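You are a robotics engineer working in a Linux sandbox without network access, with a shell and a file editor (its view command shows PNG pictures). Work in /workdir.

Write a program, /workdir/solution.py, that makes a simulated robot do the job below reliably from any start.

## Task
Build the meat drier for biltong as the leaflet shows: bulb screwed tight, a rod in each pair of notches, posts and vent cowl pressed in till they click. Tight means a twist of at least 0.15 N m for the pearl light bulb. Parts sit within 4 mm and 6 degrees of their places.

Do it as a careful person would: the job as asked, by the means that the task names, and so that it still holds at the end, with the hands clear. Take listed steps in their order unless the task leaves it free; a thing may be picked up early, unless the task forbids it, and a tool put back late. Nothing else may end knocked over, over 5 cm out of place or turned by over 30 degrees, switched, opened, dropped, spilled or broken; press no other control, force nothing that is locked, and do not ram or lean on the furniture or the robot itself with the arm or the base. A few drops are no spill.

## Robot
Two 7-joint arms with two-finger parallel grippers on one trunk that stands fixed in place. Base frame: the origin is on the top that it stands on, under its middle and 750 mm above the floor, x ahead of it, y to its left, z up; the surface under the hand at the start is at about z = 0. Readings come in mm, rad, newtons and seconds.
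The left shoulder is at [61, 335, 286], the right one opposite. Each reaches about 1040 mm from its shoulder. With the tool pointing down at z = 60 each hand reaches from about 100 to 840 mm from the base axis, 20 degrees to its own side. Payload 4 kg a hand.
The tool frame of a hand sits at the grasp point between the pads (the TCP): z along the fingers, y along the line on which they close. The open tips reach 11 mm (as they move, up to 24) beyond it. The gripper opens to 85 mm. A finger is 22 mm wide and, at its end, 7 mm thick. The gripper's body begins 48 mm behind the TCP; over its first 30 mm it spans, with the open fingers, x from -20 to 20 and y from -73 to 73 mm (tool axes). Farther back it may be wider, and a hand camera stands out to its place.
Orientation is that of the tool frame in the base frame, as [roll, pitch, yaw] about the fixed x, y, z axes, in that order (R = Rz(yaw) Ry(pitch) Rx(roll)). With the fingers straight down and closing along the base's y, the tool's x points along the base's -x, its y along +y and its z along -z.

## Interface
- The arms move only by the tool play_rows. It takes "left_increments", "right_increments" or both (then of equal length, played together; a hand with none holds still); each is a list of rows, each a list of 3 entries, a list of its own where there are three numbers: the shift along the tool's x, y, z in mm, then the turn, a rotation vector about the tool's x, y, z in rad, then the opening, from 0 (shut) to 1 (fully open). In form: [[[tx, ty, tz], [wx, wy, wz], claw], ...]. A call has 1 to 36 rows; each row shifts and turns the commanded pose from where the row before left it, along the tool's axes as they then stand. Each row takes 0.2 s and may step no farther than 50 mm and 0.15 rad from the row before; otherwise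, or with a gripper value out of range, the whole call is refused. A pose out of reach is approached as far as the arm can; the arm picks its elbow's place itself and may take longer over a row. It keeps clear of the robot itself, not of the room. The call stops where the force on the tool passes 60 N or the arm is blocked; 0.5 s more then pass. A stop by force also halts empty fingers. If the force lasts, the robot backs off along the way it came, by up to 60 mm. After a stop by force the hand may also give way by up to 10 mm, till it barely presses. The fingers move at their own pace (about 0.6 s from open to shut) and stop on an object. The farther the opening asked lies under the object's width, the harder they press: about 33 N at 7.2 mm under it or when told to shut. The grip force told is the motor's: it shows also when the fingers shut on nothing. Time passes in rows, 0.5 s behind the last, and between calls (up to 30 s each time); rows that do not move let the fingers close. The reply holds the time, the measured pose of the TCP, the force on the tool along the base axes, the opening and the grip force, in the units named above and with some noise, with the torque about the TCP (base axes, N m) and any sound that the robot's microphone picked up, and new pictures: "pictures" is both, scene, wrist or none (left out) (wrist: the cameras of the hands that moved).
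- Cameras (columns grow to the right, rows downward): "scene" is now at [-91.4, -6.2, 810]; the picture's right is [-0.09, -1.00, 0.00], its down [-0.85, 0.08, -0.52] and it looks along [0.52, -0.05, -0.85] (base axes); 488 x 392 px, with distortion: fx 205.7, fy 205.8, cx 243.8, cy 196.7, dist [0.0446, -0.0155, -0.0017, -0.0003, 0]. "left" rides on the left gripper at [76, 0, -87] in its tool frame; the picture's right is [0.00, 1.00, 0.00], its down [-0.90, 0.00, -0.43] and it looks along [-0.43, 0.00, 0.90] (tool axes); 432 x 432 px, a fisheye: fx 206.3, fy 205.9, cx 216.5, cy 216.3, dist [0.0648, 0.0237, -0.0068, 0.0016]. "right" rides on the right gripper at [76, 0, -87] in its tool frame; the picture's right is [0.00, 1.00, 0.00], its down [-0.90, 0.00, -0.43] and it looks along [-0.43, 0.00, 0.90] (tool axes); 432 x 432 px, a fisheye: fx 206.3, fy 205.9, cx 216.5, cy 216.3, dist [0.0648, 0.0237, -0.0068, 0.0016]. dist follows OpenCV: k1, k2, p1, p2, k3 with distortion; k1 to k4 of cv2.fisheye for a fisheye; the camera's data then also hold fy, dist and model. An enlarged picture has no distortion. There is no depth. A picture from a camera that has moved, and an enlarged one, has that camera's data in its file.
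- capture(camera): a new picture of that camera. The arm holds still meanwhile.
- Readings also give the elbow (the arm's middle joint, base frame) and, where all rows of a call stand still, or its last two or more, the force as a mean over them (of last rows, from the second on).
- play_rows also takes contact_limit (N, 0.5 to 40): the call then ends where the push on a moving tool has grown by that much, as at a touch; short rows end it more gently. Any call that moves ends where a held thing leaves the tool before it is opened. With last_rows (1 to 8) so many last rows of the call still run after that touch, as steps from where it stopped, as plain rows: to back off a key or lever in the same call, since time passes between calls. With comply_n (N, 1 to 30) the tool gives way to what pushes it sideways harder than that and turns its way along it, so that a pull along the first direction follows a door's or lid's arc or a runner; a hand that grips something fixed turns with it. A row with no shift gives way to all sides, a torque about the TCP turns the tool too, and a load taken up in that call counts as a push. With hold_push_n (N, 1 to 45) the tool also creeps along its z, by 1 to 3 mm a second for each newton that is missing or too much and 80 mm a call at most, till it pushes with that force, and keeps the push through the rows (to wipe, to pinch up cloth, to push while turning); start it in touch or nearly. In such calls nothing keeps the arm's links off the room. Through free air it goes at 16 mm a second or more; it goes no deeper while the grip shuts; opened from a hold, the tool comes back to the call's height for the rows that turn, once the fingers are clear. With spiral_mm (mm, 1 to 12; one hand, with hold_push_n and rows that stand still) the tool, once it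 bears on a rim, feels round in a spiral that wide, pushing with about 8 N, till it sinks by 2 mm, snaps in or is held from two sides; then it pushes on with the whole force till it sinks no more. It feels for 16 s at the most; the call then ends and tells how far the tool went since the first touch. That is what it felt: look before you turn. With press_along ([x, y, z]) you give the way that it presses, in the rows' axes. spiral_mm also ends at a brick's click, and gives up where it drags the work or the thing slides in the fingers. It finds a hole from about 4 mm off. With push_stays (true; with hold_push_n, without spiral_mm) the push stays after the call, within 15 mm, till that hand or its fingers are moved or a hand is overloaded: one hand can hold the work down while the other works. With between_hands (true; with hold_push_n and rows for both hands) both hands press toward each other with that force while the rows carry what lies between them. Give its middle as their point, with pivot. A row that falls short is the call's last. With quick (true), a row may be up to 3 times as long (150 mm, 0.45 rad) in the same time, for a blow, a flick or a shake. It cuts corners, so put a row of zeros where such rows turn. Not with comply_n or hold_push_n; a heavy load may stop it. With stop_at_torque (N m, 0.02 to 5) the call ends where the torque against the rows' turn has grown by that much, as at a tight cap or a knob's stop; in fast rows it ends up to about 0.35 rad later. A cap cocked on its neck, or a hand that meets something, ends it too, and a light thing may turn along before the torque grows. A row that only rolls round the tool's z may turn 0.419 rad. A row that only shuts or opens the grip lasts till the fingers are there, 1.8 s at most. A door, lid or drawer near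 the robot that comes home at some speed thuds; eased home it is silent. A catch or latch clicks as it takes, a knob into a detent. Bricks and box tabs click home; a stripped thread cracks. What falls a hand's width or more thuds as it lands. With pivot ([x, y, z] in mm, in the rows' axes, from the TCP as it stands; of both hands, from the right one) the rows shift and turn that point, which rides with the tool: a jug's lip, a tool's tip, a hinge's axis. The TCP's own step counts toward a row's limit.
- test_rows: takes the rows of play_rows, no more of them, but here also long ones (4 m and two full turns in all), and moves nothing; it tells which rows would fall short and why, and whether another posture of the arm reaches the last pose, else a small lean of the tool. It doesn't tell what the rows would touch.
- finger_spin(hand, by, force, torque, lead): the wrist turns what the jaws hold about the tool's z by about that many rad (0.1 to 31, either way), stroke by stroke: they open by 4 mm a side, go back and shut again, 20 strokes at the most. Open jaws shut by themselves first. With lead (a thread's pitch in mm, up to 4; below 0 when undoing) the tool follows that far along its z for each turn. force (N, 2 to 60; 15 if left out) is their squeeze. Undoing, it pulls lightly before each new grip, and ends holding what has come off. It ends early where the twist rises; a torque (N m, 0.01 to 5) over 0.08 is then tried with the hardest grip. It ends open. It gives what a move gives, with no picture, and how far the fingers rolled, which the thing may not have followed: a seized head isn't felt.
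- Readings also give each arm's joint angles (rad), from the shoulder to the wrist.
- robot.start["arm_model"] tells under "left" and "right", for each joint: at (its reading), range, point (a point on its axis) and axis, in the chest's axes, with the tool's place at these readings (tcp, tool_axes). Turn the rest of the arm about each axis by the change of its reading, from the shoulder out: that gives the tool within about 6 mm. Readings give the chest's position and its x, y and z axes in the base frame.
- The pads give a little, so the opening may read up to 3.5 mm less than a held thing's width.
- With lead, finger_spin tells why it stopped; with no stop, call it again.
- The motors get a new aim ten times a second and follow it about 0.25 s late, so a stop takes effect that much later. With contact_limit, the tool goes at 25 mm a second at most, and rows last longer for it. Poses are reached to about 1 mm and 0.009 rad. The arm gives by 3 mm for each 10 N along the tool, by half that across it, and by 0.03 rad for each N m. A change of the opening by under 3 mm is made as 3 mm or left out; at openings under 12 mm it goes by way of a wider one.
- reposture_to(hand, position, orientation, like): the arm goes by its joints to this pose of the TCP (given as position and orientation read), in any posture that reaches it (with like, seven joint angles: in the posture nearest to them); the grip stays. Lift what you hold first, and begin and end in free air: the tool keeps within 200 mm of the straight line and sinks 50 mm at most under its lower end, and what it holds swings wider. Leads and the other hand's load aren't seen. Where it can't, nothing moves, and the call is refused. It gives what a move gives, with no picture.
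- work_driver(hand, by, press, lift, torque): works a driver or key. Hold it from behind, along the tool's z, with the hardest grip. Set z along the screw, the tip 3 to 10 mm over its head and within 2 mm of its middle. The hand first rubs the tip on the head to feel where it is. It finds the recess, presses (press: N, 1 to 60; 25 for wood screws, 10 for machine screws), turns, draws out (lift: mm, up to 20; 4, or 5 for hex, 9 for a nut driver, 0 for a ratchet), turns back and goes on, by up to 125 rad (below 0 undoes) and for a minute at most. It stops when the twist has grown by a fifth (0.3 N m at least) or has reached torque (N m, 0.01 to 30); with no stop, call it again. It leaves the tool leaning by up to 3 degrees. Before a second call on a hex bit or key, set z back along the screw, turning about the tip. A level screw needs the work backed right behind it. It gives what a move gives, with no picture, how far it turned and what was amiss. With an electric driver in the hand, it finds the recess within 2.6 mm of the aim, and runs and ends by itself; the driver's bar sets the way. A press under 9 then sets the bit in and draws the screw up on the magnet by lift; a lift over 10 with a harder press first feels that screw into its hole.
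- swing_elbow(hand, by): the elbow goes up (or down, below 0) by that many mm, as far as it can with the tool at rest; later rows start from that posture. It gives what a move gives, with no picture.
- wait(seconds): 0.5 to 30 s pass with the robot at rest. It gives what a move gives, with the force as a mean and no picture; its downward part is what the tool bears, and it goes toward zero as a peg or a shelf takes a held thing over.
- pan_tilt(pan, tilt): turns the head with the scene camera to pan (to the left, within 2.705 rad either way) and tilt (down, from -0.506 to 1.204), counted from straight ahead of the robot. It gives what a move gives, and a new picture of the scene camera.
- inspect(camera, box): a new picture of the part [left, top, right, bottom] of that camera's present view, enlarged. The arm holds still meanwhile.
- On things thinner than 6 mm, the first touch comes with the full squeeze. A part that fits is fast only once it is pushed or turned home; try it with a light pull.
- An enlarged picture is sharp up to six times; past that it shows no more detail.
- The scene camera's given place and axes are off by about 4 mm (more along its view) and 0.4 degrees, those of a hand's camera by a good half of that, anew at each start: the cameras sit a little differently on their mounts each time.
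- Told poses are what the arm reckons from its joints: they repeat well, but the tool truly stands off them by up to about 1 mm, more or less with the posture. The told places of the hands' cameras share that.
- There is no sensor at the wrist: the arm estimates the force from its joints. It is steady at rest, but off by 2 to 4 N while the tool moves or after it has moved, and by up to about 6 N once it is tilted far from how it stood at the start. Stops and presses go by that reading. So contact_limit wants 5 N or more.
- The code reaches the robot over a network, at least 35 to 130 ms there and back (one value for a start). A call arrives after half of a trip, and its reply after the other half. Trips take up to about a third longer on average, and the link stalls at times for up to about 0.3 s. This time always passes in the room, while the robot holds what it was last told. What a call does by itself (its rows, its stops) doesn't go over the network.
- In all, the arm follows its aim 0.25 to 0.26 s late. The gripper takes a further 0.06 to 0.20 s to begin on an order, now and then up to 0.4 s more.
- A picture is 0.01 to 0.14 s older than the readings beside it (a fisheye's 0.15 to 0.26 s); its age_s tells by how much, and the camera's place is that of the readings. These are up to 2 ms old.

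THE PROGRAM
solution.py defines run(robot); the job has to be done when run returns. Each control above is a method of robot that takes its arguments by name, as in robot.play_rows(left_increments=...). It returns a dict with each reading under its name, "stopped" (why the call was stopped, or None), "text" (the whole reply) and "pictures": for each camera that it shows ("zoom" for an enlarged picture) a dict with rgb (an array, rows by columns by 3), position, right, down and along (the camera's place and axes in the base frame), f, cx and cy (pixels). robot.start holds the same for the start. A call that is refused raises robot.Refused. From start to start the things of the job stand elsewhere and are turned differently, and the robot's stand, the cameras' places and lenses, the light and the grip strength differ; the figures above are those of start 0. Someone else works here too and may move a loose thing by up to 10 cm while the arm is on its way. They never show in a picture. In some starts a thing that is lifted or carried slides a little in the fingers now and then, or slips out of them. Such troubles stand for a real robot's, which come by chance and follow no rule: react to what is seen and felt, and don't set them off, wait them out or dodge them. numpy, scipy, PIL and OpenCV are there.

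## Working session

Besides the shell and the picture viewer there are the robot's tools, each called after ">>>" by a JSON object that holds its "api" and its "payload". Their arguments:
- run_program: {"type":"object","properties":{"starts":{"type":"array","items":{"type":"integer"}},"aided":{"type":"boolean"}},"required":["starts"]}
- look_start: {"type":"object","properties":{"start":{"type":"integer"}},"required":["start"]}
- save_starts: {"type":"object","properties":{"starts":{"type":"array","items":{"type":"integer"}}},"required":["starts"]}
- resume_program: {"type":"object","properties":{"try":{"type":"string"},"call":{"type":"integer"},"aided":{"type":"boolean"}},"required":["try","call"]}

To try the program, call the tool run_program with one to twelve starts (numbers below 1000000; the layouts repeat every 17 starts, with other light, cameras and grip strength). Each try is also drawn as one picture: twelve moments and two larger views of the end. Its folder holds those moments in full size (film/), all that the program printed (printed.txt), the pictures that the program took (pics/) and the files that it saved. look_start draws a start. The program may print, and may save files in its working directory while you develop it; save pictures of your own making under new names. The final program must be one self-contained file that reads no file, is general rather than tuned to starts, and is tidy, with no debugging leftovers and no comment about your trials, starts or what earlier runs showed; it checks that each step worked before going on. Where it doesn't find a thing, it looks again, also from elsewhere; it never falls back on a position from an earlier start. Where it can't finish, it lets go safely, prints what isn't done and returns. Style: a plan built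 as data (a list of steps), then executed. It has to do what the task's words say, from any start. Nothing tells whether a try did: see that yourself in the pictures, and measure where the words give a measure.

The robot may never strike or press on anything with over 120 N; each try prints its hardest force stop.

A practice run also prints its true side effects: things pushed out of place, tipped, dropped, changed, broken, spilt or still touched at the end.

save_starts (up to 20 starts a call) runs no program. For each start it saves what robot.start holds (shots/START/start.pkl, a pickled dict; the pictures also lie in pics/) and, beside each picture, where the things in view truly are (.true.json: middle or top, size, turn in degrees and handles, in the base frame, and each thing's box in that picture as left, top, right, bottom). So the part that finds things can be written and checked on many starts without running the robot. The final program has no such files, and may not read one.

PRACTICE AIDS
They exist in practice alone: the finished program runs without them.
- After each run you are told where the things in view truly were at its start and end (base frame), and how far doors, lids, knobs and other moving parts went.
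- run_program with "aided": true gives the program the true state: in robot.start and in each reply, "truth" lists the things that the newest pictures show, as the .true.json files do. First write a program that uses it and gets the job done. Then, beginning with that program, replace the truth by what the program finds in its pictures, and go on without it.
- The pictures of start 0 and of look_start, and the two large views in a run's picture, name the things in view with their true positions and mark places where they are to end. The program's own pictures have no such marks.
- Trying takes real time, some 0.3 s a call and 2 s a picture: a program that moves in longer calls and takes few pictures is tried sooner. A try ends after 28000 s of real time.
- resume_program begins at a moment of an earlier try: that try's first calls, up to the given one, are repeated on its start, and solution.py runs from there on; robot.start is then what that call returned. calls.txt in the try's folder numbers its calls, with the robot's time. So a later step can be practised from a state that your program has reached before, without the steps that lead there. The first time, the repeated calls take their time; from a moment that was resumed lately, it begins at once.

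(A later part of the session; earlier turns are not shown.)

>>> {"api": "run_program", "payload": {"starts": [53,54,55,57,60,63,58,66], "aided": true}}

```text
start 53: the program ran to its end; ended at 1190 s after 611 calls; force stops 0; side effects: none; picture: runs/039_start53/film.png
truly, at the start (base frame, mm): bulb guard middle [598.0, -371.0, 59.0], turned 135.0 degrees; end panel middle [285.0, 19.0, 111.0], turned 135.0 degrees; clear side pane middle [203.0, 101.0, 111.0], turned 135.0 degrees; end panel middle [246.0, 58.0, 111.0], turned 135.0 degrees; clear side pane middle [161.0, 143.0, 111.0], turned 135.0 degrees; hanging rod middle [527.0, -52.0, 28.0], turned 135.0 degrees; hanging rod middle [557.0, -22.0, 28.0], turned 135.0 degrees; hanging rod middle [587.0, 7.0, 28.0], turned 135.0 degrees; drier lid middle [741.0, -201.0, 29.0], turned 122.0 degrees; pearl light bulb middle [541.0, -279.0, 32.0], turned -64.0 degrees; corner post middle [410.0, 156.0, 121.0], turned 135.0 degrees; corner post middle [370.0, 195.0, 121.0], turned 135.0 degrees; corner post middle [331.0, 235.0, 121.0], turned 135.0 degrees; corner post middle [291.0, 274.0, 121.0], turned 135.0 degrees; vent cowl middle [687.0, -403.0, 28.0], turned -109.0 degrees; meat drier leaflet middle [457.0, -479.0, 133.0], turned 132.0 degrees
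truly, at the end (base frame, mm): bulb guard middle [438.0, -141.0, 87.0], turned 129.0 degrees; end panel middle [376.0, -75.0, 139.0], turned 133.0 degrees; clear side pane middle [394.0, -182.0, 139.0], turned -137.0 degrees; end panel middle [500.0, -206.0, 139.0], turned 133.0 degrees; clear side pane middle [481.0, -99.0, 139.0], turned -137.0 degrees; hanging rod middle [461.0, -119.0, 218.0], turned 133.0 degrees; hanging rod middle [440.0, -140.0, 218.0], turned 133.0 degrees; hanging rod middle [416.0, -161.0, 218.0], turned 133.0 degrees; drier lid middle [438.0, -141.0, 248.0], turned 134.0 degrees; pearl light bulb middle [438.0, -141.0, 83.0], turned -46.0 degrees; corner post middle [543.0, -165.0, 131.0], turned 134.0 degrees; corner post middle [456.0, -248.0, 131.0], turned 133.0 degrees; corner post middle [420.0, -35.0, 131.0], turned 134.0 degrees; corner post middle [332.0, -117.0, 131.0], turned 134.0 degrees; vent cowl middle [438.0, -141.0, 270.0], turned -101.0 degrees; meat drier leaflet middle [457.0, -479.0, 133.0], turned 132.0 degrees
real 1098s cpu 149s calls 611 pics 272 mem 291

start 54: the program ran to its end; ended at 1212 s after 610 calls; force stops 0; side effects: none; picture: runs/039_start54/film.png
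truly, at the start (base frame, mm): bulb guard middle [659.0, -379.0, 59.0], turned -135.0 degrees; end panel middle [285.0, 19.0, 111.0], turned 135.0 degrees; clear side pane middle [203.0, 101.0, 111.0], turned 135.0 degrees; end panel middle [246.0, 58.0, 111.0], turned 135.0 degrees; clear side pane middle [161.0, 143.0, 111.0], turned 135.0 degrees; hanging rod middle [527.0, -52.0, 28.0], turned 135.0 degrees; hanging rod middle [557.0, -22.0, 28.0], turned 135.0 degrees; hanging rod middle [587.0, 7.0, 28.0], turned 135.0 degrees; drier lid middle [780.0, -245.0, 29.0], turned -57.0 degrees; pearl light bulb middle [305.0, -260.0, 19.0], turned -146.0 degrees; corner post middle [410.0, 156.0, 121.0], turned 135.0 degrees; corner post middle [370.0, 195.0, 121.0], turned 135.0 degrees; corner post middle [331.0, 235.0, 121.0], turned 135.0 degrees; corner post middle [291.0, 274.0, 121.0], turned 135.0 degrees; vent cowl middle [698.0, -464.0, 28.0], turned 55.0 degrees; meat drier leaflet middle [471.0, -463.0, 133.0], turned 135.0 degrees
truly, at the end (base frame, mm): bulb guard middle [438.0, -141.0, 87.0], turned -135.0 degrees; end panel middle [374.0, -77.0, 139.0], turned 135.0 degrees; clear side pane middle [397.0, -184.0, 139.0], turned 45.0 degrees; end panel middle [502.0, -204.0, 139.0], turned 135.0 degrees; clear side pane middle [480.0, -99.0, 139.0], turned 45.0 degrees; hanging rod middle [461.0, -118.0, 218.0], turned 135.0 degrees; hanging rod middle [440.0, -140.0, 218.0], turned 135.0 degrees; hanging rod middle [415.0, -161.0, 218.0], turned 135.0 degrees; drier lid middle [437.0, -141.0, 248.0], turned -45.0 degrees; pearl light bulb middle [438.0, -141.0, 83.0], turned -107.0 degrees; corner post middle [544.0, -162.0, 131.0], turned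 135.0 degrees; corner post middle [460.0, -247.0, 131.0], turned 136.0 degrees; corner post middle [416.0, -35.0, 131.0], turned 136.0 degrees; corner post middle [332.0, -121.0, 131.0], turned 135.0 degrees; vent cowl middle [437.0, -141.0, 270.0], turned 55.0 degrees; drier base middle [438.0, -141.0, 40.0], turned 135.0 degrees
real 1074s cpu 150s calls 610 pics 268 mem 287

start 55: the program ran to its end; ended at 1263 s after 659 calls; force stops 0; side effects: none; picture: runs/039_start55/film.png
truly, at the start (base frame, mm): bulb guard middle [598.0, -371.0, 59.0], turned 135.0 degrees; end panel middle [285.0, 19.0, 111.0], turned 135.0 degrees; clear side pane middle [203.0, 101.0, 111.0], turned 135.0 degrees; end panel middle [246.0, 58.0, 111.0], turned 135.0 degrees; clear side pane middle [161.0, 143.0, 111.0], turned 135.0 degrees; hanging rod middle [527.0, -52.0, 28.0], turned 135.0 degrees; hanging rod middle [557.0, -22.0, 28.0], turned 135.0 degrees; hanging rod middle [587.0, 7.0, 28.0], turned 135.0 degrees; drier lid middle [760.0, -268.0, 29.0], turned 46.0 degrees; pearl light bulb middle [584.0, -267.0, 31.0], turned -110.0 degrees; corner post middle [410.0, 156.0, 121.0], turned 135.0 degrees; corner post middle [370.0, 195.0, 121.0], turned 135.0 degrees; corner post middle [331.0, 235.0, 121.0], turned 135.0 degrees; corner post middle [291.0, 274.0, 121.0], turned 135.0 degrees; vent cowl middle [737.0, -488.0, 22.0], turned -69.0 degrees; drier board middle [484.0, -95.0, 18.0], turned 135.0 degrees
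truly, at the end (base frame, mm): bulb guard middle [439.0, -140.0, 87.0], turned 131.0 degrees; end panel middle [376.0, -77.0, 139.0], turned 135.0 degrees; clear side pane middle [397.0, -184.0, 139.0], turned 45.0 degrees; end panel middle [503.0, -204.0, 139.0], turned 135.0 degrees; clear side pane middle [481.0, -99.0, 139.0], turned 45.0 degrees; hanging rod middle [462.0, -118.0, 218.0], turned 135.0 degrees; hanging rod middle [440.0, -140.0, 218.0], turned 135.0 degrees; hanging rod middle [417.0, -163.0, 218.0], turned 135.0 degrees; drier lid middle [439.0, -142.0, 248.0], turned 135.0 degrees; pearl light bulb middle [439.0, -141.0, 83.0], turned -78.0 degrees; corner post middle [545.0, -162.0, 131.0], turned 135.0 degrees; corner post middle [460.0, -247.0, 131.0], turned 135.0 degrees; corner post middle [417.0, -35.0, 131.0], turned 135.0 degrees; corner post middle [332.0, -120.0, 131.0], turned 135.0 degrees; vent cowl middle [439.0, -142.0, 270.0], turned -80.0 degrees; drier base middle [439.0, -141.0, 40.0], turned 135.0 degrees
real 1149s cpu 195s calls 659 pics 293 mem 289

start 57: the program ran to its end; ended at 1203 s after 617 calls; force stops 0; side effects: none; picture: runs/039_start57/film.png
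truly, at the start (base frame, mm): bulb guard middle [608.0, -393.0, 59.0], turned -54.0 degrees; end panel middle [285.0, 19.0, 111.0], turned 135.0 degrees; clear side pane middle [203.0, 101.0, 111.0], turned 135.0 degrees; end panel middle [246.0, 58.0, 111.0], turned 135.0 degrees; clear side pane middle [161.0, 143.0, 111.0], turned 135.0 degrees; hanging rod middle [527.0, -52.0, 28.0], turned 135.0 degrees; hanging rod middle [557.0, -22.0, 28.0], turned 135.0 degrees; hanging rod middle [587.0, 7.0, 28.0], turned 135.0 degrees; drier lid middle [732.0, -272.0, 29.0], turned 135.0 degrees; pearl light bulb middle [552.0, -276.0, 31.0], turned -62.0 degrees; corner post middle [410.0, 156.0, 121.0], turned 135.0 degrees; corner post middle [370.0, 195.0, 121.0], turned 135.0 degrees; corner post middle [331.0, 235.0, 121.0], turned 135.0 degrees; corner post middle [291.0, 274.0, 121.0], turned 135.0 degrees; vent cowl middle [702.0, -463.0, 28.0], turned 49.0 degrees; meat drier leaflet middle [433.0, -447.0, 133.0], turned 135.0 degrees
truly, at the end (base frame, mm): bulb guard middle [439.0, -140.0, 87.0], turned -53.0 degrees; end panel middle [376.0, -76.0, 139.0], turned 135.0 degrees; clear side pane middle [397.0, -183.0, 139.0], turned 45.0 degrees; end panel middle [504.0, -203.0, 139.0], turned 135.0 degrees; clear side pane middle [481.0, -98.0, 139.0], turned 45.0 degrees; hanging rod middle [462.0, -117.0, 218.0], turned 135.0 degrees; hanging rod middle [440.0, -139.0, 218.0], turned 135.0 degrees; hanging rod middle [417.0, -161.0, 218.0], turned 135.0 degrees; drier lid middle [438.0, -140.0, 248.0], turned 135.0 degrees; pearl light bulb middle [439.0, -140.0, 83.0], turned -76.0 degrees; corner post middle [545.0, -160.0, 131.0], turned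 135.0 degrees; corner post middle [460.0, -246.0, 131.0], turned 135.0 degrees; corner post middle [417.0, -34.0, 131.0], turned 135.0 degrees; corner post middle [332.0, -119.0, 131.0], turned 135.0 degrees; vent cowl middle [438.0, -140.0, 270.0], turned 47.0 degrees; meat drier leaflet middle [433.0, -447.0, 133.0], turned 135.0 degrees
real 1081s cpu 150s calls 616 pics 270 mem 290

start 60: the program ran to its end; ended at 1231 s after 632 calls; force stops 0; side effects: none; picture: runs/039_start60/film.png
truly, at the start (base frame, mm): bulb guard middle [598.0, -371.0, 59.0], turned 135.0 degrees; end panel middle [285.0, 19.0, 111.0], turned 135.0 degrees; clear side pane middle [203.0, 101.0, 111.0], turned 135.0 degrees; end panel middle [246.0, 58.0, 111.0], turned 135.0 degrees; clear side pane middle [161.0, 143.0, 111.0], turned 135.0 degrees; hanging rod middle [527.0, -52.0, 28.0], turned 135.0 degrees; hanging rod middle [557.0, -22.0, 28.0], turned 135.0 degrees; hanging rod middle [587.0, 7.0, 28.0], turned 135.0 degrees; drier lid middle [778.0, -281.0, 29.0], turned 32.0 degrees; pearl light bulb middle [578.0, -262.0, 31.0], turned 31.0 degrees; corner post middle [410.0, 156.0, 121.0], turned 135.0 degrees; corner post middle [370.0, 195.0, 121.0], turned 135.0 degrees; corner post middle [331.0, 235.0, 121.0], turned 135.0 degrees; corner post middle [291.0, 274.0, 121.0], turned 135.0 degrees; vent cowl middle [668.0, -442.0, 28.0], turned 135.0 degrees; meat drier leaflet middle [443.0, -448.0, 133.0], turned 134.0 degrees
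truly, at the end (base frame, mm): bulb guard middle [438.0, -140.0, 87.0], turned 130.0 degrees; end panel middle [374.0, -77.0, 139.0], turned 135.0 degrees; clear side pane middle [395.0, -183.0, 139.0], turned 45.0 degrees; end panel middle [502.0, -204.0, 139.0], turned 135.0 degrees; clear side pane middle [480.0, -99.0, 139.0], turned 45.0 degrees; hanging rod middle [460.0, -118.0, 218.0], turned 135.0 degrees; hanging rod middle [439.0, -140.0, 218.0], turned 135.0 degrees; hanging rod middle [415.0, -163.0, 218.0], turned 135.0 degrees; drier lid middle [438.0, -140.0, 248.0], turned -45.0 degrees; pearl light bulb middle [438.0, -141.0, 83.0], turned -63.0 degrees; corner post middle [544.0, -162.0, 131.0], turned 135.0 degrees; corner post middle [459.0, -247.0, 131.0], turned 135.0 degrees; corner post middle [416.0, -35.0, 131.0], turned 135.0 degrees; corner post middle [332.0, -120.0, 131.0], turned 135.0 degrees; vent cowl middle [438.0, -140.0, 270.0], turned 139.0 degrees; drier base middle [438.0, -141.0, 40.0], turned 135.0 degrees
real 1087s cpu 152s calls 632 pics 278 mem 288

start 63: the program ran to its end; ended at 1213 s after 615 calls; force stops 0; side effects: none; picture: runs/039_start63/film.png
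truly, at the start (base frame, mm): bulb guard middle [598.0, -371.0, 59.0], turned 135.0 degrees; end panel middle [285.0, 19.0, 111.0], turned 135.0 degrees; clear side pane middle [203.0, 101.0, 111.0], turned 135.0 degrees; end panel middle [246.0, 58.0, 111.0], turned 135.0 degrees; clear side pane middle [161.0, 143.0, 111.0], turned 135.0 degrees; hanging rod middle [527.0, -52.0, 28.0], turned 135.0 degrees; hanging rod middle [557.0, -22.0, 28.0], turned 135.0 degrees; hanging rod middle [587.0, 7.0, 28.0], turned 135.0 degrees; drier lid middle [708.0, -261.0, 29.0], turned -59.0 degrees; pearl light bulb middle [298.0, -224.0, 19.0], turned 126.0 degrees; corner post middle [410.0, 156.0, 121.0], turned 135.0 degrees; corner post middle [370.0, 195.0, 121.0], turned 135.0 degrees; corner post middle [331.0, 235.0, 121.0], turned 135.0 degrees; corner post middle [291.0, 274.0, 121.0], turned 135.0 degrees; vent cowl middle [668.0, -442.0, 28.0], turned 135.0 degrees; meat drier leaflet middle [469.0, -476.0, 133.0], turned 137.0 degrees
truly, at the end (base frame, mm): bulb guard middle [438.0, -141.0, 87.0], turned 137.0 degrees; end panel middle [375.0, -76.0, 139.0], turned 135.0 degrees; clear side pane middle [395.0, -183.0, 139.0], turned -135.0 degrees; end panel middle [502.0, -204.0, 139.0], turned 135.0 degrees; clear side pane middle [481.0, -97.0, 139.0], turned -135.0 degrees; hanging rod middle [462.0, -117.0, 218.0], turned 135.0 degrees; hanging rod middle [439.0, -139.0, 218.0], turned 135.0 degrees; hanging rod middle [417.0, -163.0, 218.0], turned 135.0 degrees; drier lid middle [439.0, -141.0, 248.0], turned -45.0 degrees; pearl light bulb middle [438.0, -141.0, 83.0], turned -105.0 degrees; corner post middle [544.0, -162.0, 131.0], turned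 135.0 degrees; corner post middle [459.0, -247.0, 131.0], turned 135.0 degrees; corner post middle [417.0, -35.0, 131.0], turned 135.0 degrees; corner post middle [332.0, -120.0, 131.0], turned 135.0 degrees; vent cowl middle [439.0, -141.0, 270.0], turned 135.0 degrees; drier base middle [438.0, -141.0, 40.0], turned 135.0 degrees
real 1070s cpu 148s calls 615 pics 272 mem 289

start 58: the program ran to its end; ended at 1188 s after 626 calls; force stops 0; side effects: none; picture: runs/039_start58/film.png
truly, at the start (base frame, mm): bulb guard middle [614.0, -359.0, 59.0], turned -66.0 degrees; end panel middle [285.0, 19.0, 111.0], turned 135.0 degrees; clear side pane middle [203.0, 101.0, 111.0], turned 135.0 degrees; end panel middle [246.0, 58.0, 111.0], turned 135.0 degrees; clear side pane middle [161.0, 143.0, 111.0], turned 135.0 degrees; hanging rod middle [527.0, -52.0, 28.0], turned 135.0 degrees; hanging rod middle [557.0, -22.0, 28.0], turned 135.0 degrees; hanging rod middle [587.0, 7.0, 28.0], turned 135.0 degrees; drier lid middle [732.0, -272.0, 29.0], turned 135.0 degrees; pearl light bulb middle [527.0, -314.0, 47.0], turned 135.0 degrees; corner post middle [410.0, 156.0, 121.0], turned 135.0 degrees; corner post middle [370.0, 195.0, 121.0], turned 135.0 degrees; corner post middle [331.0, 235.0, 121.0], turned 135.0 degrees; corner post middle [291.0, 274.0, 121.0], turned 135.0 degrees; vent cowl middle [691.0, -464.0, 28.0], turned -1.0 degrees; meat drier leaflet middle [424.0, -454.0, 133.0], turned 133.0 degrees
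truly, at the end (base frame, mm): bulb guard middle [439.0, -141.0, 87.0], turned -70.0 degrees; end panel middle [375.0, -77.0, 139.0], turned 135.0 degrees; clear side pane middle [396.0, -182.0, 139.0], turned 45.0 degrees; end panel middle [503.0, -204.0, 139.0], turned 135.0 degrees; clear side pane middle [481.0, -97.0, 139.0], turned 45.0 degrees; hanging rod middle [462.0, -117.0, 218.0], turned 135.0 degrees; hanging rod middle [440.0, -141.0, 218.0], turned 135.0 degrees; hanging rod middle [416.0, -163.0, 218.0], turned 135.0 degrees; drier lid middle [438.0, -141.0, 248.0], turned 135.0 degrees; pearl light bulb middle [439.0, -141.0, 83.0], turned 139.0 degrees; corner post middle [545.0, -162.0, 131.0], turned 135.0 degrees; corner post middle [460.0, -247.0, 131.0], turned 135.0 degrees; corner post middle [417.0, -35.0, 131.0], turned 135.0 degrees; corner post middle [333.0, -120.0, 131.0], turned 135.0 degrees; vent cowl middle [438.0, -141.0, 270.0], turned 2.0 degrees; meat drier leaflet middle [424.0, -454.0, 133.0], turned 133.0 degrees
real 1073s cpu 152s calls 626 pics 274 mem 287

start 66: the program ran to its end; ended at 1338 s after 676 calls; force stops 0; side effects: none; picture: runs/039_start66/film.png
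truly, at the start (base frame, mm): bulb guard middle [587.0, -359.0, 59.0], turned 55.0 degrees; end panel middle [285.0, 19.0, 111.0], turned 135.0 degrees; clear side pane middle [203.0, 101.0, 111.0], turned 135.0 degrees; end panel middle [246.0, 58.0, 111.0], turned 135.0 degrees; clear side pane middle [161.0, 143.0, 111.0], turned 135.0 degrees; hanging rod middle [527.0, -52.0, 28.0], turned 135.0 degrees; hanging rod middle [557.0, -22.0, 28.0], turned 135.0 degrees; hanging rod middle [587.0, 7.0, 28.0], turned 135.0 degrees; drier lid middle [757.0, -226.0, 29.0], turned -36.0 degrees; pearl light bulb middle [654.0, -438.0, 31.0], turned -154.0 degrees; corner post middle [410.0, 156.0, 121.0], turned 135.0 degrees; corner post middle [370.0, 195.0, 121.0], turned 135.0 degrees; corner post middle [331.0, 235.0, 121.0], turned 135.0 degrees; corner post middle [291.0, 274.0, 121.0], turned 135.0 degrees; vent cowl middle [752.0, -473.0, 22.0], turned 139.0 degrees; meat drier leaflet middle [418.0, -460.0, 133.0], turned 131.0 degrees
truly, at the end (base frame, mm): bulb guard middle [440.0, -140.0, 87.0], turned 62.0 degrees; end panel middle [375.0, -77.0, 139.0], turned 135.0 degrees; clear side pane middle [398.0, -183.0, 139.0], turned 45.0 degrees; end panel middle [502.0, -205.0, 139.0], turned 135.0 degrees; clear side pane middle [483.0, -98.0, 139.0], turned -135.0 degrees; hanging rod middle [461.0, -118.0, 218.0], turned 135.0 degrees; hanging rod middle [439.0, -141.0, 218.0], turned 135.0 degrees; hanging rod middle [415.0, -162.0, 218.0], turned 135.0 degrees; drier lid middle [438.0, -140.0, 248.0], turned -45.0 degrees; pearl light bulb middle [439.0, -140.0, 83.0], turned -103.0 degrees; corner post middle [545.0, -162.0, 131.0], turned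 135.0 degrees; corner post middle [460.0, -246.0, 131.0], turned 135.0 degrees; corner post middle [418.0, -34.0, 131.0], turned 135.0 degrees; corner post middle [333.0, -119.0, 131.0], turned 135.0 degrees; vent cowl middle [438.0, -140.0, 270.0], turned 102.0 degrees; drier base middle [439.0, -140.0, 40.0], turned 135.0 degrees
set the guard over the bulb: the guard does not show where it was
lay rod 1 in its notches: the fingers did not close on the rod
lay rod 3 in its notches: the rod slipped out of the fingers
real 1144s cpu 159s calls 676 pics 294 mem 286
```

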